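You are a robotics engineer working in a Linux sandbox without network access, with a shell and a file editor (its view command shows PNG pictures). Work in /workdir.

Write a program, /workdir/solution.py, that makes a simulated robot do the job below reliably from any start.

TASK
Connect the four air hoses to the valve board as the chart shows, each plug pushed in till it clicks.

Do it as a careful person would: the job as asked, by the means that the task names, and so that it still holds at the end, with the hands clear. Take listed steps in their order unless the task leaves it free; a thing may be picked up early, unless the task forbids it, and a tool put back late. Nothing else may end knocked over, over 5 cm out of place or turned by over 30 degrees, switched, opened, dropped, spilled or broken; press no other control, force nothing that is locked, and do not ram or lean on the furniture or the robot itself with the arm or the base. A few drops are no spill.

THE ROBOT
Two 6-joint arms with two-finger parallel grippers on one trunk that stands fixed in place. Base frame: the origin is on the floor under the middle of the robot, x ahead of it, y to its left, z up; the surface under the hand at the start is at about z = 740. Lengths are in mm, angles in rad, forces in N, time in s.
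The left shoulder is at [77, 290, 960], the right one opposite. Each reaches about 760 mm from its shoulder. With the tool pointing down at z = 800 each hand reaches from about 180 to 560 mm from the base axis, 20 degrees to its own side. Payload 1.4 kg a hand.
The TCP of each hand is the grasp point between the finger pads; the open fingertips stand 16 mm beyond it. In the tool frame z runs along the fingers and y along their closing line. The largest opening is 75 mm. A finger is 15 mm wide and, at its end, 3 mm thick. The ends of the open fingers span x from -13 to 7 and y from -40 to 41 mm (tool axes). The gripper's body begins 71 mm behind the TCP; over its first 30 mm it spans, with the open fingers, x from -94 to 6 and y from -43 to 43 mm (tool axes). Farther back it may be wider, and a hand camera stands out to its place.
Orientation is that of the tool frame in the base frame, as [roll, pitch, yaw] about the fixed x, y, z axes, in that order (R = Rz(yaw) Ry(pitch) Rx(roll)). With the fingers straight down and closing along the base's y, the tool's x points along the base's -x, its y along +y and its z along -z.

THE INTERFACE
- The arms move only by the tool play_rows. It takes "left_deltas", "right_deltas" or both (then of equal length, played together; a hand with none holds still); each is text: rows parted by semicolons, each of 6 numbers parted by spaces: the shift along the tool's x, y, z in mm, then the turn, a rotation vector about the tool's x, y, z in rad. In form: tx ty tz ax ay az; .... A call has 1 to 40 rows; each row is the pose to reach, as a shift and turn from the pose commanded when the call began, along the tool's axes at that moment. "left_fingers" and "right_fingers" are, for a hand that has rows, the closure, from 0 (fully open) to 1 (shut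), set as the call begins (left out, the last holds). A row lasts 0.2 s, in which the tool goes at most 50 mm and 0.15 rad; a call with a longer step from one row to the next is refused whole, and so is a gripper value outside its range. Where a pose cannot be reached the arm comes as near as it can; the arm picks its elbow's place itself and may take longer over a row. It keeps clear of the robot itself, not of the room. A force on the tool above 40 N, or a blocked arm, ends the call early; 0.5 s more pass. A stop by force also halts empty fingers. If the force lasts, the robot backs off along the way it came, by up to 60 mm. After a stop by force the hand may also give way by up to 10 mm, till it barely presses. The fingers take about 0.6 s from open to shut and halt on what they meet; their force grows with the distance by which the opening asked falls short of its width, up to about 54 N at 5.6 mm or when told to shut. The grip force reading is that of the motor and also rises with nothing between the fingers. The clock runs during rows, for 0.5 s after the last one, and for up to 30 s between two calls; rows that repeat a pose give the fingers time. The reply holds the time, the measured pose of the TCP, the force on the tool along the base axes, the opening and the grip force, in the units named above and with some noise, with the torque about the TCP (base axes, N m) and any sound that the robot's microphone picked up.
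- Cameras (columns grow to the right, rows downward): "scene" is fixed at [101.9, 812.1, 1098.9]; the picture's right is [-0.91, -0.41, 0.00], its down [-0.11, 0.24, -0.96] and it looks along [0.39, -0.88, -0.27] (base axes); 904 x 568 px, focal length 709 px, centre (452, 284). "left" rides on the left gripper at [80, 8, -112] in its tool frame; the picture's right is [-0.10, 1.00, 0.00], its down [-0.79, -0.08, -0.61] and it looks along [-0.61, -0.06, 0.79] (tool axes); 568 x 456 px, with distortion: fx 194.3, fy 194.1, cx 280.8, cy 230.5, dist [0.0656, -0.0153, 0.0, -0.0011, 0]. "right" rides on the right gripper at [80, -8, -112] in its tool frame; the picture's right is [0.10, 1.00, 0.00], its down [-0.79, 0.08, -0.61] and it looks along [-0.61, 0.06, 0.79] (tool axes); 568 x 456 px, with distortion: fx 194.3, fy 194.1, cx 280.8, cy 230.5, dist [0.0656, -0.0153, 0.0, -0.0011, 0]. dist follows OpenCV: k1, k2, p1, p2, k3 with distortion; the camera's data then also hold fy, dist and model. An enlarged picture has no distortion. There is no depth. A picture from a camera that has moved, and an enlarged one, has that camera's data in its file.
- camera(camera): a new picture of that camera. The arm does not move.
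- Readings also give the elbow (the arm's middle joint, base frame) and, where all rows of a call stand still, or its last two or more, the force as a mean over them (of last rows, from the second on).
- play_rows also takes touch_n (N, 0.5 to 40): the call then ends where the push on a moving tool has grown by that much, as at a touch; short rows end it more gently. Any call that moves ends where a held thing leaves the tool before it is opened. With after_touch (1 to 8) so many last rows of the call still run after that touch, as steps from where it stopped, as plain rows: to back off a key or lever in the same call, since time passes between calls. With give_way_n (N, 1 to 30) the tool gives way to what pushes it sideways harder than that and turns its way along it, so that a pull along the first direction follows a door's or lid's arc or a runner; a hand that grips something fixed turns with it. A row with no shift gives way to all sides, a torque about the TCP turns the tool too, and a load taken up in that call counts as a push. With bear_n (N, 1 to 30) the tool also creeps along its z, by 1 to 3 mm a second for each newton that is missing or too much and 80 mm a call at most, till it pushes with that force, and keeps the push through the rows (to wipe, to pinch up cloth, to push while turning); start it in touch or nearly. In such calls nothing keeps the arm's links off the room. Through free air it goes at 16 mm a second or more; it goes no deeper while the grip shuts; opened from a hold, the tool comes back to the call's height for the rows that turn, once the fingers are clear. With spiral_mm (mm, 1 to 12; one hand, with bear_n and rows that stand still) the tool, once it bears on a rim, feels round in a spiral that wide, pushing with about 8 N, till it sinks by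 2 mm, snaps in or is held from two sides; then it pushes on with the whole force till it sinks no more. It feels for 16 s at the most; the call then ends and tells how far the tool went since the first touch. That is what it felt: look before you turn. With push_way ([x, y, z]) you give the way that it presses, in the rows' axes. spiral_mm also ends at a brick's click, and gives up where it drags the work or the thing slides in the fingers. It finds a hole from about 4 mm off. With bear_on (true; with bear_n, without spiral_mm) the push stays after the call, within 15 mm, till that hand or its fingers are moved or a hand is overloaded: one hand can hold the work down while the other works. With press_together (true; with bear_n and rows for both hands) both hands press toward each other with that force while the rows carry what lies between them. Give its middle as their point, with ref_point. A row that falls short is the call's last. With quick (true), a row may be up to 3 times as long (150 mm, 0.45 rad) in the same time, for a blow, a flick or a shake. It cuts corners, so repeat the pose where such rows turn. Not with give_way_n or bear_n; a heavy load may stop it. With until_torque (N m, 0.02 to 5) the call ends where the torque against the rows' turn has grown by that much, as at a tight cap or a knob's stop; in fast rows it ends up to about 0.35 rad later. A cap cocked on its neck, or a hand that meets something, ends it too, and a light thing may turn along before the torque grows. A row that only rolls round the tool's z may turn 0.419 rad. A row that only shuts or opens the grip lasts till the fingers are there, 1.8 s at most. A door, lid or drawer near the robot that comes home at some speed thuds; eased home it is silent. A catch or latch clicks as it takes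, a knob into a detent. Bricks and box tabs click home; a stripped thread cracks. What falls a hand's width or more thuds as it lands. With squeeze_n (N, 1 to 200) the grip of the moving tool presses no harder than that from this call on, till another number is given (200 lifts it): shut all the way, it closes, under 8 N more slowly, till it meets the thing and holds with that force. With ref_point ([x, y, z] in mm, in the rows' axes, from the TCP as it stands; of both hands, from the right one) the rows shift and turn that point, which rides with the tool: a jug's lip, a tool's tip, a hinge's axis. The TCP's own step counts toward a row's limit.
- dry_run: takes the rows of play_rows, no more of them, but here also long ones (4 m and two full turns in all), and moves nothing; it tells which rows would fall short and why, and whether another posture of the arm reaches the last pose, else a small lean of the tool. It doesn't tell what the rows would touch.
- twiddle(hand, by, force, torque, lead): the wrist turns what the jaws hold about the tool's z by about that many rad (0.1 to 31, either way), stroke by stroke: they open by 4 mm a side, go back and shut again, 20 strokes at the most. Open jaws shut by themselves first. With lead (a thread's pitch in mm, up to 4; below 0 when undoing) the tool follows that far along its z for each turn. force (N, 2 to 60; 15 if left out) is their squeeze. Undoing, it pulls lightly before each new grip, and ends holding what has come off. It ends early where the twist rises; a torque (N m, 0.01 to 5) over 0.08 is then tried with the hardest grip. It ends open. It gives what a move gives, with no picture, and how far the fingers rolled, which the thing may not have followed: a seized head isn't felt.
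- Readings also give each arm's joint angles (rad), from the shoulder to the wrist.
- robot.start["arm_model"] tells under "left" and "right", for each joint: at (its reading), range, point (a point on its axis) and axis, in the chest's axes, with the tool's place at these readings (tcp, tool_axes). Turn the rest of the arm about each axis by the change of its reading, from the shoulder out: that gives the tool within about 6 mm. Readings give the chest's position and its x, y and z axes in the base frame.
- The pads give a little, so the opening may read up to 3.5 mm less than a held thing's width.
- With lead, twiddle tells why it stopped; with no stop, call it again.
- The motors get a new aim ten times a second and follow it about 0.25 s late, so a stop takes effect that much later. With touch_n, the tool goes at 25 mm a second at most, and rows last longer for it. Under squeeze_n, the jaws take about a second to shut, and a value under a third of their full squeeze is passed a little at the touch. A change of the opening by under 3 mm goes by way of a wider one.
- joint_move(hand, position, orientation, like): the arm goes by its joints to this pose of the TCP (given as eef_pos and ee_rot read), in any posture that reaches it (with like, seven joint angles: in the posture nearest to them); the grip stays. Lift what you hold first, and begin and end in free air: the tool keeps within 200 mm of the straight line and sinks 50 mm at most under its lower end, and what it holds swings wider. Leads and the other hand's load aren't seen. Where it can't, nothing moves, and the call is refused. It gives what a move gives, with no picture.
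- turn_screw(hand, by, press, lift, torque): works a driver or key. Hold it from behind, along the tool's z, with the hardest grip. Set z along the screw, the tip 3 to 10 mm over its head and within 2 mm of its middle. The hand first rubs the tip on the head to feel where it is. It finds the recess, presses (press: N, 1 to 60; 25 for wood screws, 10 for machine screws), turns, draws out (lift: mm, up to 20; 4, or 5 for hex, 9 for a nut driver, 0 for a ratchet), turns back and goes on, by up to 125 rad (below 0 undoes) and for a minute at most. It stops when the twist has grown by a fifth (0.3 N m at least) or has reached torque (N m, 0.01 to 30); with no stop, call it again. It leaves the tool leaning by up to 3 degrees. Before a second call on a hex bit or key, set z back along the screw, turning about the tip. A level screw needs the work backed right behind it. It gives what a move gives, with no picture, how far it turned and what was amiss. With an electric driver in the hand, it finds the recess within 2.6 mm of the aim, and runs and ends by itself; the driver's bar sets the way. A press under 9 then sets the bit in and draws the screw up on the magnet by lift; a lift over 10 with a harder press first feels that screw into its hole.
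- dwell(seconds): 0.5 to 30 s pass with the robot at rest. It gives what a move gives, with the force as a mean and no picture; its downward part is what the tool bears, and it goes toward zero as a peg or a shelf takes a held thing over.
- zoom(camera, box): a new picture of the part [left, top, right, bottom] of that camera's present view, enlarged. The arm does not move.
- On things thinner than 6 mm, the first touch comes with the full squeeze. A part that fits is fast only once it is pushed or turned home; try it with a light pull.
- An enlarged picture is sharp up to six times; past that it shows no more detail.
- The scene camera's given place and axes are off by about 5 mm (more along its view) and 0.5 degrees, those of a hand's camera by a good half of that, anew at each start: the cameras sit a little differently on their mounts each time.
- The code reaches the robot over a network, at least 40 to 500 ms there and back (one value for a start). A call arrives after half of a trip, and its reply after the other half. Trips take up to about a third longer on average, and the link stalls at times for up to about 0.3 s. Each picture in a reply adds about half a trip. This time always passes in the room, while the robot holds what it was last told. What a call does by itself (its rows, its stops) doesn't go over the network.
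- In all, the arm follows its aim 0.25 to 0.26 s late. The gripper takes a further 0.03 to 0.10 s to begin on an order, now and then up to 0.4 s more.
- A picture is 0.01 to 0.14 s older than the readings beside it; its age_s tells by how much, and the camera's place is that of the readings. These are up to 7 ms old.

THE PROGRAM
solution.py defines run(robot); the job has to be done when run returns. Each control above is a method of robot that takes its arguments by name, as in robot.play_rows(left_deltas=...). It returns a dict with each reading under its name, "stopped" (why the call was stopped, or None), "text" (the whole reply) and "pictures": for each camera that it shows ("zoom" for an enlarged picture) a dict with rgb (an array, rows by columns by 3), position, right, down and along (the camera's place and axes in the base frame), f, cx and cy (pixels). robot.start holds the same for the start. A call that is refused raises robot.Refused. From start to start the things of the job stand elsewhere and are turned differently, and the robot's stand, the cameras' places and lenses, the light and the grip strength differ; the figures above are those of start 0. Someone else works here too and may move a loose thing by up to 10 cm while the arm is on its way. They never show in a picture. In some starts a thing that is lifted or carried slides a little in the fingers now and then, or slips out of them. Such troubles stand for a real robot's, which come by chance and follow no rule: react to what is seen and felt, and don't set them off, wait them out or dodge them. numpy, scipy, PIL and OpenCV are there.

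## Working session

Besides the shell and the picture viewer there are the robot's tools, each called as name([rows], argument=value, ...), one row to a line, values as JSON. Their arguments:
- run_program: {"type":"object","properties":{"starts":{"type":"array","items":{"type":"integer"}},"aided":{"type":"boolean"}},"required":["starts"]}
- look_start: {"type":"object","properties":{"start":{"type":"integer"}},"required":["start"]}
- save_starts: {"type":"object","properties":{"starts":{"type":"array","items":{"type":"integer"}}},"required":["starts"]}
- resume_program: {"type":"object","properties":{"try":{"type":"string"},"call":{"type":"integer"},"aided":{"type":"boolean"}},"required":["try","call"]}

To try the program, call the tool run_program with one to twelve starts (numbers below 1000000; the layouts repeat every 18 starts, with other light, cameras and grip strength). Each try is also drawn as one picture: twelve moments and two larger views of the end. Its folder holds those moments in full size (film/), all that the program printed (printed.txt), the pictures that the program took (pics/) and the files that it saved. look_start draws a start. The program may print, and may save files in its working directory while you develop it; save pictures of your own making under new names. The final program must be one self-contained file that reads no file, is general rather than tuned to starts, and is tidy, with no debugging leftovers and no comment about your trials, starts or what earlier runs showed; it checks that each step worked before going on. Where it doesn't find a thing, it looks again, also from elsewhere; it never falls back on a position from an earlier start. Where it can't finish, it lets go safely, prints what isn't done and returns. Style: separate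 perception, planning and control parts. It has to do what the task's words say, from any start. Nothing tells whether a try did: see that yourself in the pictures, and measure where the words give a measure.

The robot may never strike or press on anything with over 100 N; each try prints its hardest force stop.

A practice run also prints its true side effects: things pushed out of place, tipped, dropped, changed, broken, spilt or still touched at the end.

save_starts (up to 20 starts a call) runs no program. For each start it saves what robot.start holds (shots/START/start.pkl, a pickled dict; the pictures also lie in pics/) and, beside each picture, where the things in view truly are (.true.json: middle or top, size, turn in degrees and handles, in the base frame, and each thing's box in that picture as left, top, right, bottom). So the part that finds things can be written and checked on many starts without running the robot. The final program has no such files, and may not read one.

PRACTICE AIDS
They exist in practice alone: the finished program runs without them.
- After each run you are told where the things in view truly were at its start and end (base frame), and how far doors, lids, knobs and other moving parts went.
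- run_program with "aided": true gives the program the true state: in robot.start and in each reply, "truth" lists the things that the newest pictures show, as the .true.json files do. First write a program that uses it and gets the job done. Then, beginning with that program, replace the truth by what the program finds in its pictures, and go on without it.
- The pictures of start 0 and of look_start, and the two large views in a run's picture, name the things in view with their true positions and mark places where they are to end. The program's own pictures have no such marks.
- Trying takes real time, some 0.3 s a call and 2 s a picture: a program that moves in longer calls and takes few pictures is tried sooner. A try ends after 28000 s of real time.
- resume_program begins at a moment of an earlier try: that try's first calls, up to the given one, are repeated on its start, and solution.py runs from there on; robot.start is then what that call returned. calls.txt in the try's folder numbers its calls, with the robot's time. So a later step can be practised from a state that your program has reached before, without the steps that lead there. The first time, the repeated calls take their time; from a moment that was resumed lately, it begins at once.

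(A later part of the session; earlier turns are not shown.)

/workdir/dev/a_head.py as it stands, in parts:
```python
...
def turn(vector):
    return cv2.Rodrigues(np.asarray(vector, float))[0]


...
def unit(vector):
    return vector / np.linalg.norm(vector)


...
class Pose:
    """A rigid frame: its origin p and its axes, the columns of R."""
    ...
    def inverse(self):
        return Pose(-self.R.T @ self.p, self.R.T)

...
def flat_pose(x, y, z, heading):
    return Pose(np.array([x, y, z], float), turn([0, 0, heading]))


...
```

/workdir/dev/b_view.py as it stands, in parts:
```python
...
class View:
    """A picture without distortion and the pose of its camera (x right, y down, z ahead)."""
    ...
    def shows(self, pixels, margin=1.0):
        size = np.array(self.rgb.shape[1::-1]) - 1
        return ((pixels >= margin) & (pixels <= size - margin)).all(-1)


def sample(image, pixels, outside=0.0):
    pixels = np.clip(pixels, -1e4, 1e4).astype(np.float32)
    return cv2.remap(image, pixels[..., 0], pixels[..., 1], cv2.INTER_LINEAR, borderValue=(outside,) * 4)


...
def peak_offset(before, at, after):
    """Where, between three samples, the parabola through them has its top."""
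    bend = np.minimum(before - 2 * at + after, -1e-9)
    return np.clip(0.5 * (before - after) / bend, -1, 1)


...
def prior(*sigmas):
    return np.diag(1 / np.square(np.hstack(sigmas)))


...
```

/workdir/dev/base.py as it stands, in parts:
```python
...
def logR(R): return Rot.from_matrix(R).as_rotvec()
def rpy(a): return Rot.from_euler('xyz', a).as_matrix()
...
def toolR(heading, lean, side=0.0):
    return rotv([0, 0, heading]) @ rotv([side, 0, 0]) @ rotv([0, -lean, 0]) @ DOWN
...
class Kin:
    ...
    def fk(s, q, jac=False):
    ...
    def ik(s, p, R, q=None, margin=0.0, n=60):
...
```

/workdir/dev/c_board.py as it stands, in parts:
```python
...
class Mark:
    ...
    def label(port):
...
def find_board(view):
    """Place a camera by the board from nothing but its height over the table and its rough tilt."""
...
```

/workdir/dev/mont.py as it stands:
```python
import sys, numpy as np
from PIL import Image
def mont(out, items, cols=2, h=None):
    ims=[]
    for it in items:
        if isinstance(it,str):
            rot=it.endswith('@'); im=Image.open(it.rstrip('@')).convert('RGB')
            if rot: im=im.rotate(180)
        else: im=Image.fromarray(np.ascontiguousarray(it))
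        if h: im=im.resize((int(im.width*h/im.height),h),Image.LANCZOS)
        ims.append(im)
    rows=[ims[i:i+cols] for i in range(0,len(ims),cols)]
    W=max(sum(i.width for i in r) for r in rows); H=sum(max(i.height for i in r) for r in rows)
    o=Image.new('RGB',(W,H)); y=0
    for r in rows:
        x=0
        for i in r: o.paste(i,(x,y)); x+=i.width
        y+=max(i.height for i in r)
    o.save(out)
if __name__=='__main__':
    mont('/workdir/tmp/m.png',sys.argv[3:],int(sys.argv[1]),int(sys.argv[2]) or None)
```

```bash
cd /workdir/runs; cut -c1-150 $(ls -d 0* | tail -1)/printed.txt | grep -v "^right_\|^left_\|^chest"
```

```text
2 right cmd [ 300. -330. 1000.] err [-4.9  2.4 -0.7] [ 0.03  0.23 -1.07] F [-4.1, -0.2, -2.2] gap 75.0 None t 2.5 []
clock: 3.6
[  3.1   6.9   6.8 -87.6  47.9  26.1]
hold 4.4 [  1.6   8.5   3.8 -18.2  17.9  13.6] [-2.7 -0.   2.5] [0.6, 0.4, 0.6] [0.02, 0.1, -0.05] 
hold 5.2 [  1.8   8.7   3.5 -18.   18.   13.8] [-2.7  0.1  2.5] [0.0, 0.9, 1.1] [0.01, 0.07, -0.06] 
hold5 6.9 [  1.8   8.5   3.3 -17.7  18.   13.8] [-2.7  0.1  2.4] [-0.3, -0.2, 0.4] [0.06, 0.09, -0.05] 
fingers 8.9 [  2.    6.7   5.5 -16.   10.2   9.8] [-1.2  0.4  2.7] [-0.5, 0.2, 0.7] [0.03, 0.06, -0.05] 
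step 9.6 [  3.7  10.5   9.6 -23.4  13.3  14.7] [-0.9  0.6  4.8] [0.3, 0.3, 1.6] [0.05, 0.07, -0.07] 
step 10.4 [  6.1  14.4  13.  -24.2  15.3  19.1] [0.6 0.4 7.2] [0.7, 0.5, 1.7] [0.01, 0.1, -0.1] 
step 11.2 [  9.1  19.3  10.7 -13.5  14.1  21. ] [3.1 0.2 9.3] [1.2, 0.7, 1.6] [0.05, 0.08, -0.04] 
step 11.9 [ 10.8  21.2  16.7 -20.2  14.4  16.4] [ 4.1 -0.  11.3] [0.3, 1.3, 2.2] [0.04, 0.05, -0.08] 
step 12.7 [ 13.1  21.5  14.6 -19.4  18.9  15.7] [ 3.9  0.4 10.6] [0.4, 1.2, 1.8] [0.04, 0.1, -0.03] 
step 13.4 [  9.1  17.9  17.3 -19.8  18.1  18.5] [ 3.4 -1.1 10. ] [0.3, 0.3, 2.3] [0.04, 0.07, -0.08] 
step 14.2 [ 12.   21.8   8.7 -15.   19.   17.8] [2.9 0.7 9.3] [1.3, -0.1, 0.9] [0.08, 0.04, -0.07] 
hold5 15.8 [ 10.8  20.1   9.4 -12.6  17.5  16.6] [3.2 0.  9.1] [1.2, 1.6, 2.4] [0.06, 0.09, -0.05] 
step 16.5 [ 7.6 16.3  5.1 -5.5 10.5  9.5] [ 2.8 -0.1  7.2] [0.0, 0.4, 1.2] [0.03, 0.06, -0.04] 
step 17.3 [ 4.9 12.8  0.4  2.3  4.1  3.7] [ 2.4 -0.2  5.2] [1.0, 0.5, 0.8] [0.0, 0.06, -0.03] 
step 18.1 [ 3.8 10.4 -5.7 10.8 -1.7 -2.1] [2.3 0.4 3.4] [-0.8, 0.6, 0.0] [-0.05, -0.08, 0.08] 
step 18.8 [ 0.4  5.9 -8.9 17.  -9.2 -8.8] [2.  0.1 1.4] [-1.3, 0.7, 1.0] [-0.04, -0.03, 0.05] 
step 19.6 [ -0.6   1.8 -12.   22.5 -15.3 -12.8] [ 2.1  0.6 -0.4] [-0.7, 0.9, -0.5] [-0.08, -0.08, 0.09] 
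step 20.4 [ -3.6  -0.9 -17.9  21.8 -19.  -19.2] [-0.2  1.5 -3.2] [-1.9, 1.5, -0.7] [-0.06, -0.06, 0.05] 
step 21.1 [ -4.6  -5.4 -15.5  11.8 -11.5 -15.9] [-2.6  1.6 -5.4] [-2.1, 2.0, -0.6] [-0.01, -0.04, 0.09] 
step 21.9 [ -6.5  -9.5 -16.5  13.  -10.6 -15.8] [-3.6  1.2 -7.3] [-1.6, 0.6, -1.4] [-0.01, -0.1, 0.05] 
step 22.7 [ -8.  -13.4 -18.9  16.9  -9.2 -14.4] [-4.3  0.8 -9.3] [-1.6, -0.1, -1.1] [0.03, -0.08, 0.05] 
step 23.4 [-11.4 -17.5 -18.1  16.8 -12.5 -16.9] [ -5.    0.  -10.6] [-1.6, -0.2, -2.5] [-0.01, -0.07, 0.08] 
step 24.2 [ -8.  -19.6 -20.6  20.3  -9.5 -11.9] [ -4.6   1.2 -12.1] [-1.4, 0.3, -2.6] [-0.05, -0.06, 0.04] 
step 24.9 [-10.6 -23.8 -22.7  19.9 -15.4 -18.1] [ -5.7   1.6 -14.2] [-0.7, 0.0, -2.9] [-0.05, -0.09, 0.09] 
step 25.7 [ -7.7 -27.5 -18.6  19.4  -9.1 -16.3] [ -4.8   1.1 -14.7] [-1.3, -0.3, -2.3] [-0.02, -0.1, 0.05] 
step 26.7 [-10.4 -29.9 -19.5  17.4 -13.3 -17.1] [ -5.8   1.4 -16. ] [-0.5, -0.7, -2.8] [-0.05, -0.02, 0.07] 
hold5 28.2 [-10.5 -26.2 -18.1  15.9 -12.1 -10. ] [ -5.5   1.2 -14.3] [0.1, -1.2, -1.6] [-0.04, -0.05, 0.11] 
step 29.0 [ -7.1 -21.4 -15.7  11.2  -4.7  -3.8] [ -5.2   1.4 -12.2] [-0.9, -0.8, -2.1] [-0.06, -0.04, 0.07] 
step 29.8 [ -4.1 -17.8 -10.6   2.8   1.4   1.2] [ -4.9   1.7 -10.1] [-1.1, 0.2, -1.5] [0.0, -0.02, -0.03] 
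step 30.5 [ -2.1 -13.9  -6.5  -3.8   8.8   9.2] [-4.8  1.6 -8.1] [0.7, -0.4, -1.9] [0.0, 0.03, -0.01] 
step 31.3 [  0.6  -9.6  -3.4 -10.4  15.7  15.9] [-4.8  1.8 -6.1] [0.5, -0.3, -0.3] [-0.02, 0.03, -0.06] 
step 32.1 [  2.3  -6.8   1.5 -13.1  15.8  15.6] [-3.3  1.5 -3.8] [0.8, -1.6, 0.1] [0.03, 0.08, -0.05] 
step 32.9 [  3.8  -2.7   5.  -16.   21.   20.1] [-2.7  0.8 -1.5] [0.7, -0.6, -0.5] [0.05, 0.03, -0.11] 
step 33.6 [  5.1   1.7   8.6 -14.7  14.6  18.7] [-0.2  0.7  1.6] [1.3, -0.7, 1.5] [0.02, 0.08, -0.08] 
step 34.4 [  8.1   5.7  11.7 -14.7  21.   23. ] [1.1 0.  3.9] [2.8, -0.5, 1.3] [0.02, 0.11, -0.08] 
step 35.1 [ 10.2   9.   14.8 -14.2  15.   21.6] [3.4 0.4 6.4] [1.4, 0.3, 1.1] [0.04, 0.08, -0.06] 
step 35.9 [  9.1  12.7  17.4 -19.1  13.9  17.2] [ 3.4 -0.2  8.2] [0.4, 1.1, 1.9] [0.02, 0.08, -0.06] 
step 36.7 [ 10.6  16.2  12.7 -19.1  16.3  16.4] [2.6 0.8 8.1] [1.2, 0.3, 1.7] [0.07, 0.06, -0.08] 
step 37.4 [  8.8  21.1  12.5 -17.4  16.7  12.9] [ 2.8 -0.7 10.1] [0.3, 0.9, 2.0] [0.05, 0.04, -0.12] 
hold5 39.0 [  7.7  21.1  11.3 -14.6  15.1  10.1] [ 2.8 -1.1 10. ] [0.2, 0.4, 2.2] [0.03, 0.08, -0.05] 
dither1_12 42.2 [-1.2 -0.9  2.2  1.7 -1.  -3.3] [ 0.6 -1.1  0.4] [0.5, -0.3, -0.8] [-0.01, -0.01, 0.0] 
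dither1_12 45.4 [ 1.8  8.1 -4.2 -1.9 -3.2 -4.2] [0.  1.6 2. ] [-0.8, 1.1, 1.0] [0.01, 0.01, 0.01] 
dither1_12 48.5 [-2.9 -8.6 -3.4 -1.9 -3.  -4.4] [-2.4  0.8 -4.6] [1.0, -0.6, -0.2] [-0.01, 0.06, -0.03] 
dither1_12 51.7 [ 4.   7.3  6.2  1.7 -0.5 -0.7] [ 3.6 -0.9  4.8] [0.6, 0.5, 1.3] [0.02, 0.0, -0.02] 
dither2_6 54.9 [ 0.6 -5.8 -7.   2.8  1.5  0.9] [-1.8  1.7 -4.3] [-0.7, 1.4, -1.2] [-0.02, 0.01, 0.0] 
dither2_6 58.0 [-0.5 -8.5 -1.9  0.5  4.2  1.5] [-1.7  0.3 -4. ] [-0.2, 0.5, -1.1] [0.01, 0.01, -0.02] 
dither2_6 61.2 [-2.3 -3.6 -9.1  1.   1.5 -0.3] [-3.3  1.3 -4. ] [-0.1, -1.0, -1.3] [-0.03, 0.04, -0.01] 
dither2_6 64.4 [ 0.6 -1.9 -0.9  0.7  0.7  2.1] [-0.2  0.5 -1. ] [0.1, 0.2, -0.3] [0.01, -0.05, 0.02] 
dither2_10 69.1 [ 0.1 -2.5 -7.   8.2  1.2  2.3] [-0.8  0.6 -2.4] [0.0, 0.8, -1.0] [-0.02, -0.03, -0.02] 
dither2_10 73.9 [-0.  -3.6 -4.4  1.2 -1.7  0.7] [-1.1  1.4 -2.6] [0.5, 0.0, 0.2] [0.01, 0.02, 0.0] 
dither2_10 78.7 [-0.1 -1.5 -3.1  3.1  1.4 -0.1] [-0.6  0.1 -1.3] [-1.2, 0.5, -1.3] [-0.03, -0.03, 0.02] 
dither2_10 83.5 [ 1.7 -6.6 -7.9  1.1  3.7  2.9] [-2.4  2.5 -5. ] [1.2, -0.7, -0.1] [0.02, 0.03, 0.01] 
56 left cmd [440.  50. 790.] err [-9.5  5.9  1.6] [0.83 0.62 0.78] F [-5.0, 3.0, 0.9] gap 0.0 None t 84.7 []
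push 444 85.5 [-10.3  24.3 -23.7  -8.4 -11.5 -14.1] [-7.   1.3  3.6] [-4.0, 2.5, 1.0] [0.03, 0.0, 0.07] 
push 448 86.3 [ -8.9  27.1 -20.3  -4.1  -9.3 -13.3] [-4.7 -0.2  6.1] [-4.1, 3.0, 2.0] [0.01, 0.01, 0.05] 
push 452 87.0 [ -8.3  26.1 -21.8   1.9  -9.9 -13.2] [-4.  -0.3  5.8] [-4.9, 2.3, 2.1] [-0.01, -0.03, 0.06] 
push 456 87.8 [ -7.7  25.  -22.2   5.3 -10.8 -13.6] [-3.4 -0.3  5.6] [-4.3, 2.0, 1.4] [-0.04, -0.05, 0.06] 
push 460 88.5 [ -9.7  25.4 -23.5  13.2  -9.8 -13.6] [-2.9 -2.1  6.1] [-4.1, 3.0, 1.0] [-0.08, -0.05, 0.08] 
push 464 89.3 [-13.4  30.7 -27.    0.3  -7.8 -13.3] [-6.7 -1.9  6.3] [-5.8, 3.2, 2.7] [-0.07, -0.14, 0.13] 
push 468 90.1 [-18.2  34.1 -27.8 -17.8  -8.5 -14.2] [-10.9  -1.6   6.2] [-7.6, 4.0, 3.5] [-0.06, -0.23, 0.08] 
push 472 90.8 [-21.4  37.1 -25.6 -40.8  -5.6 -14.4] [-15.1  -1.1   6.3] [-9.5, 3.2, 5.0] [-0.08, -0.3, 0.11] 
push 476 91.6 [-24.6  41.7 -27.7 -57.9  -1.9 -14.1] [-19.4  -0.7   6.4] [-11.5, 3.5, 5.2] [-0.09, -0.4, 0.12] 
push 480 92.4 [-27.3  45.3 -29.5 -74.4   1.7 -13.2] [-23.5  -0.2   6.3] [-13.0, 3.4, 7.1] [-0.09, -0.51, 0.16] 
push 484 93.2 [-31.2  49.7 -32.4 -89.5   2.8 -14.4] [-27.7   0.1   6.4] [-14.0, 4.5, 8.2] [-0.07, -0.52, 0.16] 
push 488 94.0 [ -35.5   50.7  -28.3 -113.9    2.5  -16.6] [-32.    0.4   6.5] [-15.7, 4.9, 9.1] [-0.13, -0.6, 0.14] 
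push 492 94.7 [ -38.    55.4  -31.9 -128.5    7.5  -17.8] [-36.3   0.7   6.6] [-16.5, 4.1, 10.8] [-0.1, -0.67, 0.16] 
push 496 95.5 [ -40.8   57.2  -30.1 -149.1   10.6  -18.2] [-40.4   1.1   6.7] [-17.9, 5.5, 11.5] [-0.12, -0.68, 0.14] 
push 500 96.3 [ -43.1   61.2  -33.  -163.9   14.9  -19.9] [-44.6   1.4   6.8] [-19.3, 4.7, 12.1] [-0.14, -0.74, 0.19] 
push 504 97.0 [ -45.7   64.4  -34.7 -180.5   19.1  -21. ] [-48.9   1.7   6.9] [-20.3, 4.1, 11.6] [-0.11, -0.82, 0.2] 
push 508 97.8 [ -48.9   66.1  -33.1 -200.8   21.4  -21.2] [-53.2   2.    7.1] [-21.7, 5.6, 13.5] [-0.14, -0.87, 0.22] 
push 512 98.7 [ -51.1   68.4  -32.6 -219.4   26.1  -23.5] [-57.4   2.2   7.4] [-21.7, 4.7, 13.8] [-0.12, -0.94, 0.2] 
push 516 99.4 [ -53.8   72.9  -37.8 -230.3   29.7  -24.3] [-61.5   2.3   7.6] [-22.9, 4.0, 14.7] [-0.15, -0.96, 0.2] 
push 520 100.2 [ -56.4   75.6  -39.3 -246.8   33.   -25.6] [-65.8   2.6   7.8] [-23.7, 5.7, 14.9] [-0.14, -0.99, 0.22] 
push 510 101.0 [ -45.4   48.8   12.4 -268.1   39.3  -13.8] [-56.1   2.5   8.2] [-13.6, -1.5, 16.5] [0.2, -0.82, 0.12] 
push 500 101.7 [ -34.8   43.1   14.5 -227.3   46.    -4.2] [-45.9   1.5   7.6] [-11.8, -1.9, 14.9] [0.16, -0.75, 0.11] 
push 490 102.5 [ -23.9   35.3   21.2 -193.4   50.2    6.8] [-35.8   1.    7.3] [-9.1, -0.4, 13.7] [0.07, -0.65, 0.02] 
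push 480 103.2 [ -17.6   25.7   22.6 -149.3   41.1   15.1] [-25.6   0.2   6. ] [-6.3, -1.0, 11.4] [0.04, -0.54, 0.03] 
push 470 104.0 [-10.3   6.5  21.2 -96.7  35.2  17.2] [-16.2  -0.7   0.5] [-4.3, -1.6, 7.1] [0.05, -0.37, 0.0] 
push 460 104.8 [ -0.6 -15.8  22.3 -49.5  26.7  16.4] [-6.9 -0.  -5.5] [-0.1, -2.5, 3.0] [0.08, -0.1, -0.04] 
83 left cmd [400.  50. 850.] err [ 9.2 -7.8 -1.6] [-1.15 -0.69 -1.25] F [2.9, -1.6, 0.7] gap 0.0 None t 106.0 []
......................................................................................................................................................
```

```bash
cd /workdir/dev && cat > fit2.py <<'EOF'
from base import *
np.set_printoptions(precision=2,suppress=True,linewidth=200)
L=pickle.load(open('../runs/005_start10/log.pkl','rb'))
st=L[0][1]; k=Kin(st,'left')
for tag,r in L:
    if tag[0]=='play' and tag[3].startswith('push') and int(tag[3][5:])%8==0:
        q,_=k.ik(np.array(r['left_eef_pos']),rpy(r['left_ee_rot']),np.array(r['left_joint angles'])[J])
        p,R,Jc,P=k.fk(q,True); e=tag[2]-q; A=Jc[3:].T
        tip=p+R@[-4,0,16]; Jt=np.cross(A,tip-P)/1000
        fr=np.array([-9,25,-22,0,0,0])*1e-3
        F=np.linalg.solve(Jt[:3],80*(e-fr)[:3])
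        Jc[:3]/=1000; w=np.linalg.solve(Jc.T,e*[80,80,80,10,10,10])
        print(tag[3],F,(Jt@F)[3:],e[3:]*10,'|',-w,r['left_contact_force'],r['left_ft_torque'], np.degrees(logR(R@toolR(0,np.radians(35)).T)))
EOF
python3 fit2.py
cat > d_plug.py <<'EOF'
# ======================================================================================================
# Perception: plugs and hoses
# ======================================================================================================
def table_tint(view):
    """The table's colour in this picture, scaled to a mean of one."""
    x, y = np.meshgrid(np.arange(-190.0, -30.0, 4.0), np.arange(-220.0, 220.0, 4.0))
    pixels = view.pixels(np.stack([x, y, np.zeros_like(x)], -1))
    colours = sample(view.rgb, pixels)[view.shows(pixels)].astype(float)
    tint = np.median(colours[colours.sum(1) >= np.median(colours.sum(1))], axis=0)
    return tint / tint.mean()


class Colours:
    """How strongly each pixel shows each hose colour, with the table taken as grey."""

    def __init__(self, rgb, tint):
        balanced = cv2.GaussianBlur(rgb.astype(np.float32), (0, 0), 0.7) / tint.astype(np.float32)
        r, g, b = np.moveaxis(balanced, -1, 0)
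        self.light = balanced.mean(-1)
        self.strength = {"red": r - np.maximum(g, b), "green": g - np.maximum(r, b), "blue": b - r,
                         "yellow": np.minimum(r, g) - b}
        top = balanced.max(-1) + 12
        self.mask = {"red": self.strength["red"] > 0.38 * top,
                     "green": (self.strength["green"] > 0.14 * top) & (g - r > 0.3 * top),
                     "blue": (self.strength["blue"] > 0.38 * top) & (b > 1.1 * g),
                     "yellow": (self.strength["yellow"] > 0.33 * top) & (r > 0.95 * g)}


HEXAGON = HEX_CORNER * np.array([[0, np.cos(a), np.sin(a)] for a in np.radians(np.arange(0, 360, 60))])
FACE_NORMALS = (HEXAGON + np.roll(HEXAGON, -1, 0)) / (2 * HEX_FLAT)


def body_edges(eye):
    """Points on the edges of a plug's coloured body that show from `eye` (both in the plug's frame).

    Returns the points, the edges' directions, a point of a face inside each, and whether it is an outline.
    """
    back, front = HEXAGON - [BODY_HALF, 0, 0], HEXAGON + [BODY_HALF, 0, 0]
    side_shows, back_shows = FACE_NORMALS @ eye > HEX_FLAT + 0.03 * np.linalg.norm(eye), eye[0] < -BODY_HALF - 5
    edges = []
    for i in range(6):
        j, face = (i + 1) % 6, FACE_NORMALS[i] * HEX_FLAT
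        if side_shows[i]:
            edges.append((front[i], front[j], face, True))
        if side_shows[i] or back_shows:
            edges.append((back[i], back[j], face if side_shows[i] else [-BODY_HALF, 0, 0], side_shows[i] != back_shows))
        if side_shows[i] or side_shows[j]:
            edges.append((back[j], front[j], FACE_NORMALS[i if side_shows[i] else j] * HEX_FLAT,
                          side_shows[i] != side_shows[j]))
    rows = [(a + (b - a) * t, unit(b - a), inside, outline) for a, b, inside, outline in edges
            for t in np.linspace(0.16, 0.84, 8 if abs(b - a)[0] > 1 else 5)]
    return tuple(np.array(column) for column in zip(*rows))


def match_body(view, colours, colour, plug, reach, creases):
    """Where the picture shows the edges of a plug that lies within `reach` of the pose `plug`."""
    points, ways, insides, outline = body_edges(plug.inverse()(view.camera.p))
    pixels = view.pixels(plug(points))
    along = view.pixels(plug(points + ways)) - pixels
    normals = along[:, ::-1] * [1, -1] / np.linalg.norm(along, axis=1, keepdims=True)
    normals *= np.sign(((pixels - view.pixels(plug(insides))) * normals).sum(1, keepdims=True))
    scale = view.f / np.linalg.norm(plug.p - view.camera.p)
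    side = int(np.clip(np.rint(0.9 * scale), 3, 6)) * 2
    offsets = 0.5 * np.arange(-side - int(2 * reach * scale) - 2, side + int(2 * reach * scale) + 3)
    lines = pixels[:, None] + offsets[:, None] * normals[:, None]
    rows, inner = np.arange(len(points)), slice(side, -side)
    strength, light, mask = (ndimage.gaussian_filter1d(sample(layer, lines), 1.2, axis=1) for layer in
                             (colours.strength[colour], np.log(colours.light + 10), colours.mask[colour] * np.float32(1)))
    before, after = mask[:, :-2 * side], mask[:, 2 * side:]
    slope = np.where(outline[:, None], -np.gradient(strength, axis=1), np.abs(np.gradient(light, axis=1)))[:, inner]
    border = (before > 0.6) & (strength[:, 2 * side:] < 0.6 * strength[:, :-2 * side])
    fits = np.where(outline[:, None], border, creases & (before > 0.6) & (after > 0.6) & (slope > 0.008))
    top = np.where(fits, slope, 0)[:, 1:-1].argmax(1) + 1
    good = (fits[rows, top] & (slope[rows, top] >= np.maximum(slope[rows, top - 1], slope[rows, top + 1]))
            & view.shows(pixels, 4))
    offset = offsets[inner][top] + 0.5 * peak_offset(slope[rows, top - 1], slope[rows, top], slope[rows, top + 1])
    seen = pixels + offset[:, None] * normals
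    return points[good], seen[good], normals[good], outline[good], outline.sum()


def fit_plug(view, colours, colour, guess, spread, start=None, reaches=(3.0, 2.0, 1.2, 0.8)):
    """Fit the coloured body to the picture; `spread` holds the guess's sigmas along and about its own axes.

    Returns the plug's pose and the share of its outline that the picture bears out.
    """
    def posed(step):
        return guess @ Pose(step[:3], turn([0, *step[4:]]) @ turn([step[3], 0, 0]))

    step = np.zeros(6) if start is None else start
    noise = 0.3 + 0.1 * view.f / np.linalg.norm(guess.p - view.camera.p)
    share = 0.0
    for reach in reaches:
        points, seen, normals, outline, count = match_body(view, colours, colour, posed(step), reach, reach < 1.5)
        if outline.sum() < 10:
            return guess, 0.0
        step, _, errors = fit(lambda s: ((view.pixels(posed(s)(points)) - seen) * normals).sum(1) / noise, step,
                              np.zeros(6), 3 * prior(spread), POSE_STEPS, max(1.5, 2.5 * reach), 5)
        share = (np.abs(errors[outline]) < 2).sum() / count
    return posed(step), share


def plug_likeness(view, mask, plugs):
    """How well the coloured pixels fit each of the poses: body and collar coloured, nut and flanks not."""
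    body = np.array([(x, y, 0) for x in (-7, 0, 7) for y in (-5, 0, 5)])
    collar = np.array([(-15, 0, 0), (-18, 0, 0), (-22, 0, 0), (-26, 0, 0)])
    nut = np.array([(19, -4, 0), (19, 4, 0), (24, 0, 0), (29, 0, 0)])
    flanks = np.array([(x, side * y, 0) for x, y in ((-21, 7), (-25, 7), (-4, 14), (5, 14)) for side in (-1, 1)])
    points = np.concatenate([body, collar, nut, flanks])
    weights = np.concatenate([np.full(len(part), weight / len(part)) for part, weight in
                              ((body, 0.5), (collar, 0.5), (nut, -0.5), (flanks, -0.6))])
    pixels = view.pixels(np.array([plug(points) for plug in plugs]))
    return sample(mask.astype(np.float32), pixels) @ weights


@dataclass
class Plug:
    colour: str
    pose: Pose
    quality: float


def table_grid(low, high, step, z):
    x, y = np.meshgrid(np.arange(low[0], high[0], step), np.arange(low[1], high[1], step), indexing="ij")
    return np.stack([x, y, np.full_like(x, z)], -1)


LYING_SPREAD = (6.0, 6.0, 1.0, 0.15, 0.08, 0.4)


def lying_plugs(view, colours, colour, low, high, spread=LYING_SPREAD):
    """The plugs of a colour that lie on the table between the corners `low` and `high`, the surest first."""
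    grid = table_grid(low, high, 1.0, HEX_FLAT)
    mask = colours.mask[colour]
    depth = cv2.distanceTransform(sample(mask.astype(np.uint8), view.pixels(grid)), cv2.DIST_L2, 5)
    blobs, count = ndimage.label(depth > 5.0)
    plugs = []
    for blob in range(1, count + 1):
        spots = grid[blobs == blob]
        if len(spots) > 900:
            continue
        tries = [flat_pose(*(spots.mean(0) + [dx, dy, 0]), heading) for dx in (-3, 0, 3) for dy in (-3, 0, 3)
                 for heading in np.radians(np.arange(0, 360, 7.5))]
        likeness = plug_likeness(view, mask, tries)
        if likeness.max() < 0.55:
            continue
        pose, share = fit_plug(view, colours, colour, tries[likeness.argmax()], spread)
        likeness = plug_likeness(view, mask, [pose])[0]
        if share > 0.4 and likeness > 0.55:
            plugs.append(Plug(colour, pose, share * likeness))
    return sorted(plugs, key=lambda plug: -plug.quality)


EOF
cat > dbg.py <<'EOF'
def mkview(p):
    R=Rotation.from_matrix(np.array([p['right'],p['down'],p['along']]).T).as_matrix()
    return View(p['rgb'],Pose(np.array(p['position'])-[0,0,740],R),p['f'],np.array([p['cx'],p['cy']]))
def draw_plug(im,view,pose,k=1,col=(255,0,255)):
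    def line(a,b):
        u=view.pixels(pose(np.array([a,b])))
        if np.abs(u).max()<5000: cv2.line(im,tuple((((u[0]+.5)*k-.5)*16).astype(int)),tuple((((u[1]+.5)*k-.5)*16).astype(int)),col,1,cv2.LINE_AA,4)
    for i in range(6):
        for x in (-11,11): line(HEXAGON[i]+[x,0,0],HEXAGON[(i+1)%6]+[x,0,0])
        line(HEXAGON[i]-[11,0,0],HEXAGON[i]+[11,0,0])
        line(HEXAGON[i]*.3+[32,0,0],HEXAGON[(i+1)%6]*.3+[32,0,0])
    line([11,0,0],[32,0,0])
EOF
cat > t_plug.py <<'EOF'
import pickle,sys,time
for f in ('a_head','b_view','c_board','d_plug','dbg'): exec(open(f+'.py').read())
from mont import mont
np.set_printoptions(precision=1,suppress=True,linewidth=200)
ims=[]
for run in sys.argv[1:]:
  L=pickle.load(open(f'../runs/{run}/log.pkl','rb'))
  T=[t for t in L[0][1]['truth'] if 'plug' in t['name']] if isinstance(L[0][1]['truth'],list) else None
  for t,r in L[1:]:
    if t[0]=='zoom' and t[1]!='scene':
        v=mkview(r['pictures']['zoom']); fx=find_board(v)
        if fx is None: continue
        v=fx.view; t0=time.time(); C=Colours(v.rgb,table_tint(v)); im=v.rgb.copy(); s=''
        for c in COLOURS:
            for pl in lying_plugs(v,C,c,(-280,-420),(40,420)):
                draw_plug(im,v,pl.pose)
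                cen=pl.pose([10.5,0,0])+[475,0,740]
                e=min((cen-np.array(x['centre']) for x in T if x['name'].startswith(c)),key=np.linalg.norm)
                s+=f' {c[0]} {e} {np.degrees(pl.pose.heading):.0f} q{pl.quality:.2f};'
        print(s,round(time.time()-t0,2)); ims.append(im[::-1,::-1])
mont('../tmp/m.png',ims[:6],3)
EOF
python3 t_plug.py 004_start10 004_start13 | cut -c1-230 | awk 'NR%2==1'
```

```text
push 448 [-0.07  0.03 -0.35] [ 0.05 -0.02 -0.  ] [-0.04 -0.09 -0.13] | [-12.81   8.02   3.64  -1.65  -2.57  -0.58] [-4.1, 3.0, 2.0] [0.01, 0.01, 0.05] [-0.17 -0.41  0.37]
push 456 [-0.08 -0.22 -0.03] [-0.01 -0.04  0.01] [ 0.05 -0.11 -0.14] | [-13.26   8.57   2.78  -1.8   -2.85  -0.66] [-4.3, 2.0, 1.4] [-0.04, -0.05, 0.06] [-0.3 -0.7  0.5]
push 464 [ 2.64 -0.77 -1.97] [-0.42  0.04  0.03] [ 0.   -0.08 -0.13] | [-16.74   9.89   3.46  -2.1   -3.5   -0.78] [-5.8, 3.2, 2.7] [-0.07, -0.14, 0.13] [-0.26 -0.41  0.08]
push 472 [ 4.14 -0.11 -3.41] [-0.51  0.23  0.01] [-0.41 -0.06 -0.14] | [-18.12   8.57   5.71  -1.74  -3.23  -0.56] [-9.5, 3.2, 5.0] [-0.08, -0.3, 0.11] [ 0.75  1.19 -0.39]
push 480 [ 7.03 -0.71 -5.89] [-0.99  0.32  0.03] [-0.74  0.02 -0.13] | [-21.48   9.58   7.57  -1.91  -3.56  -0.61] [-13.0, 3.4, 7.1] [-0.09, -0.51, 0.16] [ 1.46  2.77 -0.99]
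push 488 [ 8.39  0.08 -7.1 ] [-1.11  0.53  0.  ] [-1.14  0.03 -0.17] | [-22.82   8.24   9.41  -1.56  -3.39  -0.41] [-15.7, 4.9, 9.1] [-0.13, -0.6, 0.14] [ 2.4   4.35 -1.31]
push 496 [10.36 -0.09 -8.91] [-1.48  0.65  0.01] [-1.49  0.11 -0.18] | [-25.13   8.53  11.    -1.6   -3.55  -0.38] [-17.9, 5.5, 11.5] [-0.12, -0.68, 0.14] [ 2.99  6.03 -1.72]
push 504 [ 13.13  -0.79 -11.23] [-2.08  0.75  0.04] [-1.8   0.19 -0.21] | [-28.76   9.92  12.26  -1.91  -4.09  -0.43] [-20.3, 4.1, 11.6] [-0.11, -0.82, 0.2] [ 3.44  7.67 -2.07]
push 512 [ 13.73  -0.07 -11.99] [-2.17  0.92  0.01] [-2.19  0.26 -0.23] | [-29.25   8.73  13.72  -1.61  -3.84  -0.28] [-21.7, 4.7, 13.8] [-0.12, -0.94, 0.2] [ 4.08  9.46 -2.4 ]
push 520 [ 17.06  -1.06 -14.57] [-2.97  1.04  0.05] [-2.47  0.33 -0.26] | [-33.99  10.97  14.52  -2.13  -4.76  -0.42] [-23.7, 5.7, 14.9] [-0.14, -0.99, 0.22] [ 4.51 10.97 -2.73]
push 480 [-10.4    8.1    4.97] [ 2.89  0.43 -0.31] [-1.49  0.41  0.15] | [ 3.87 -7.71 10.66  2.13  3.34  0.67] [-6.3, -1.0, 11.4] [0.04, -0.54, 0.03] [ 2.08  5.94 -2.81]
 y [-0.5  0.7 -0.2] -100 q0.80; g [0.1 0.3 0.3] -96 q0.80; b [-0.8 -1.1 -0.5] 76 q0.78; 0.14
 y [ 1.1  1.9 -1.5] -93 q0.50; g [-6.5 25.2  0.4] 109 q0.33; b [-10.9  22.9   1.2] 121 q0.31; 0.17
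 b [ 0.4 -0.8 -1.4] 75 q0.61; 0.12
 g [-0.3 -0.1  0.5] -96 q0.89; b [-0.6 -0.7 -0.8] 77 q0.70; 0.09
 r [ 0.2 -0.3 -0.3] 95 q0.91; y [-0.9 -3.7 -0.2] 78 q0.46; y [-0.1  6.   0.8] -97 q0.43; g [-0.4  0.6  0.6] -95 q0.89; g [-0.9 -0.9  0.3] 86 q0.51; g [-0.7 -0.8  0.3] 86 q0.49; g [-1.  -1.2  0.8] 84 q0.39; b [-0.4 -1.1 -0. ] 76 q0
 y [-0.5  0.6 -0.1] -100 q0.78; g [0.1 0.1 0.4] -95 q0.76; b [-0.8 -1.1 -0.5] 76 q0.80; 0.11
 g [ 0.4 -0.1 -0.7] -96 q0.76; b [ 0.3 -1.8 -1.9] 70 q0.55; 0.09
 y [ 0.6  2.6 -1.4] -92 q0.63; g [ 1.2  1.  -0.8] -89 q0.72; b [-0.1  2.6 -0.5] -86 q0.62; 0.15
 g [ 2.5 -0.1 -2.6] -87 q0.76; b [-0.4 -0.3 -0.3] 81 q0.76; 0.09
 y [ 0.9  0.8 -2.2] -96 q0.74; g [ 1.4  1.4 -0.6] -89 q0.64; 0.14
 r [ 0.8  3.6 -3.2] -73 q0.42; 0.17
 y [ 0.7  0.9 -2.9] -81 q0.74; g [ 0.1  1.5 -0.9] -85 q0.85; g [-0.  -0.3  0.2] 90 q0.71; b [ 0.5  1.3 -0.5] -81 q0.87; 0.13
 g [ 0.   0.7 -0.2] 91 q0.73; b [ 0.2  3.  -0.4] -82 q0.64; 0.14
 g [ 0.3  0.2 -0.6] 92 q0.85; 0.09
 g [-0.2  1.1 -0.2] -87 q0.78; b [ 0.4  0.8 -1. ] -84 q0.87; 0.09
 r [0.2 0.  0. ] 94 q0.89; y [ 0.1  1.1 -1.4] -84 q0.85; y [-0.4 -0.  -0. ] 98 q0.66; g [-0.4  1.8 -0.4] -86 q0.81; g [0.  0.  0.2] 90 q0.79; b [-0.1  1.7 -0.4] -84 q0.83; b [-0.3 -0.8 -0.6] 96 q0.72; 0.19
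 y [-1.7  1.2  1.6] -90 q0.52; g [ 0.2  1.2 -0.7] -86 q0.85; g [-0.  -0.   0.1] 91 q0.75; b [-1.3  1.2  1. ] -89 q0.91; 0.13
 g [ 1.9  1.1 -2.4] -81 q0.76; b [ 1.   0.5 -1.2] -86 q0.63; 0.15
 y [ 0.4  2.4 -1.6] -82 q0.61; g [-0.1  1.8 -0.5] -86 q0.63; g [ 1.7 -6.3 -1.8] 78 q0.27; b [ 0.1  2.2 -0.5] -82 q0.70; 0.15
 g [ 1.9 -0.4 -2.2] 81 q0.57; b [ 1.6  1.1 -2.1] -80 q0.74; 0.09
 y [ 0.4  2.7 -1.2] -85 q0.61; g [ 0.1 -4.8 -0.2] 89 q0.36; b [ 0.5  2.  -0.2] -83 q0.72; 0.15
 r [ 0.   4.2 -2.9] -68 q0.68; y [-4.7 -2.2  1.2] -92 q0.80; g [-0.7 -3.9 -1.1] 82 q0.29; 0.22
```

```bash
cd /workdir; ls -la . dev runs; wc -l dev/*.py
```

```text
.:
total 40
drwxr-xr-x  8 agent agent 4096 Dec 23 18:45 .
drwxr-xr-x 22 root  root  4096 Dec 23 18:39 ..
drwxr-xr-x  2 agent agent 4096 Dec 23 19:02 dev
drwxr-xr-x  2 agent agent 4096 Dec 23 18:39 pics
drwxr-xr-x  7 agent agent 4096 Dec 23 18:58 runs
drwxr-xr-x 20 agent agent 4096 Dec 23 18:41 shots
-rw-r--r--  1 agent agent 6604 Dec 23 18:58 solution.py
drwxr-xr-x  3 agent agent 4096 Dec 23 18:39 start0
drwxr-xr-x  2 agent agent 4096 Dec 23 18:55 tmp

dev:
total 112
drwxr-xr-x 2 agent agent 4096 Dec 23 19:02 .
drwxr-xr-x 8 agent agent 4096 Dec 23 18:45 ..
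-rw-r--r-- 1 agent agent 4056 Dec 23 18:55 a_head.py
-rw-r--r-- 1 agent agent 2829 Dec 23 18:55 b_view.py
-rw-r--r-- 1 agent agent 2037 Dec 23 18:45 base.py
-rw-r--r-- 1 agent agent 9877 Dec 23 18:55 c_board.py
-rw-r--r-- 1 agent agent 2993 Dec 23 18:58 ctl0.py
-rw-r--r-- 1 agent agent 8151 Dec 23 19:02 d_plug.py
-rw-r--r-- 1 agent agent  713 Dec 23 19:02 dbg.py
-rw-r--r-- 1 agent agent 1153 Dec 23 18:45 e1.py
-rw-r--r-- 1 agent agent  988 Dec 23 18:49 e2.py
-rw-r--r-- 1 agent agent 1574 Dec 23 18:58 e3.py
-rw-r--r-- 1 agent agent  788 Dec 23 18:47 fit1.py
-rw-r--r-- 1 agent agent  772 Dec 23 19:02 fit2.py
-rw-r--r-- 1 agent agent 1347 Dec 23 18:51 geo1.py
-rw-r--r-- 1 agent agent 1460 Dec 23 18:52 geo2.py
-rw-r--r-- 1 agent agent 1302 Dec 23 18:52 geo3.py
-rw-r--r-- 1 agent agent  973 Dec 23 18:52 geo4.py
-rw-r--r-- 1 agent agent 1495 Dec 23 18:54 glyph.py
-rw-r--r-- 1 agent agent  848 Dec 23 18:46 mont.py
-rw-r--r-- 1 agent agent  988 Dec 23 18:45 reach.py
-rw-r--r-- 1 agent agent 3811 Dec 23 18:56 t_ba.py
-rw-r--r-- 1 agent agent 1742 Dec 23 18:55 t_board.py
-rw-r--r-- 1 agent agent 2092 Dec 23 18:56 t_cal.py
-rw-r--r-- 1 agent agent 1090 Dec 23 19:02 t_plug.py

runs:
total 28
drwxr-xr-x 7 agent agent 4096 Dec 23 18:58 .
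drwxr-xr-x 8 agent agent 4096 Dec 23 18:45 ..
drwxr-xr-x 3 agent agent 4096 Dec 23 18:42 002_start10
drwxr-xr-x 4 agent agent 4096 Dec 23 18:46 003_start0
drwxr-xr-x 4 agent agent 4096 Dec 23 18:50 004_start10
drwxr-xr-x 4 agent agent 4096 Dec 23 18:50 004_start13
drwxr-xr-x 4 agent agent 4096 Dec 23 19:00 005_start10
  108 dev/a_head.py
   77 dev/b_view.py
   43 dev/base.py
  203 dev/c_board.py
   51 dev/ctl0.py
  152 dev/d_plug.py
   12 dev/dbg.py
   23 dev/e1.py
   15 dev/e2.py
   29 dev/e3.py
   17 dev/fit1.py
   13 dev/fit2.py
   21 dev/geo1.py
   30 dev/geo2.py
   24 dev/geo3.py
   15 dev/geo4.py
   28 dev/glyph.py
   21 dev/mont.py
   23 dev/reach.py
   67 dev/t_ba.py
   28 dev/t_board.py
   32 dev/t_cal.py
   21 dev/t_plug.py
 1053 total
```

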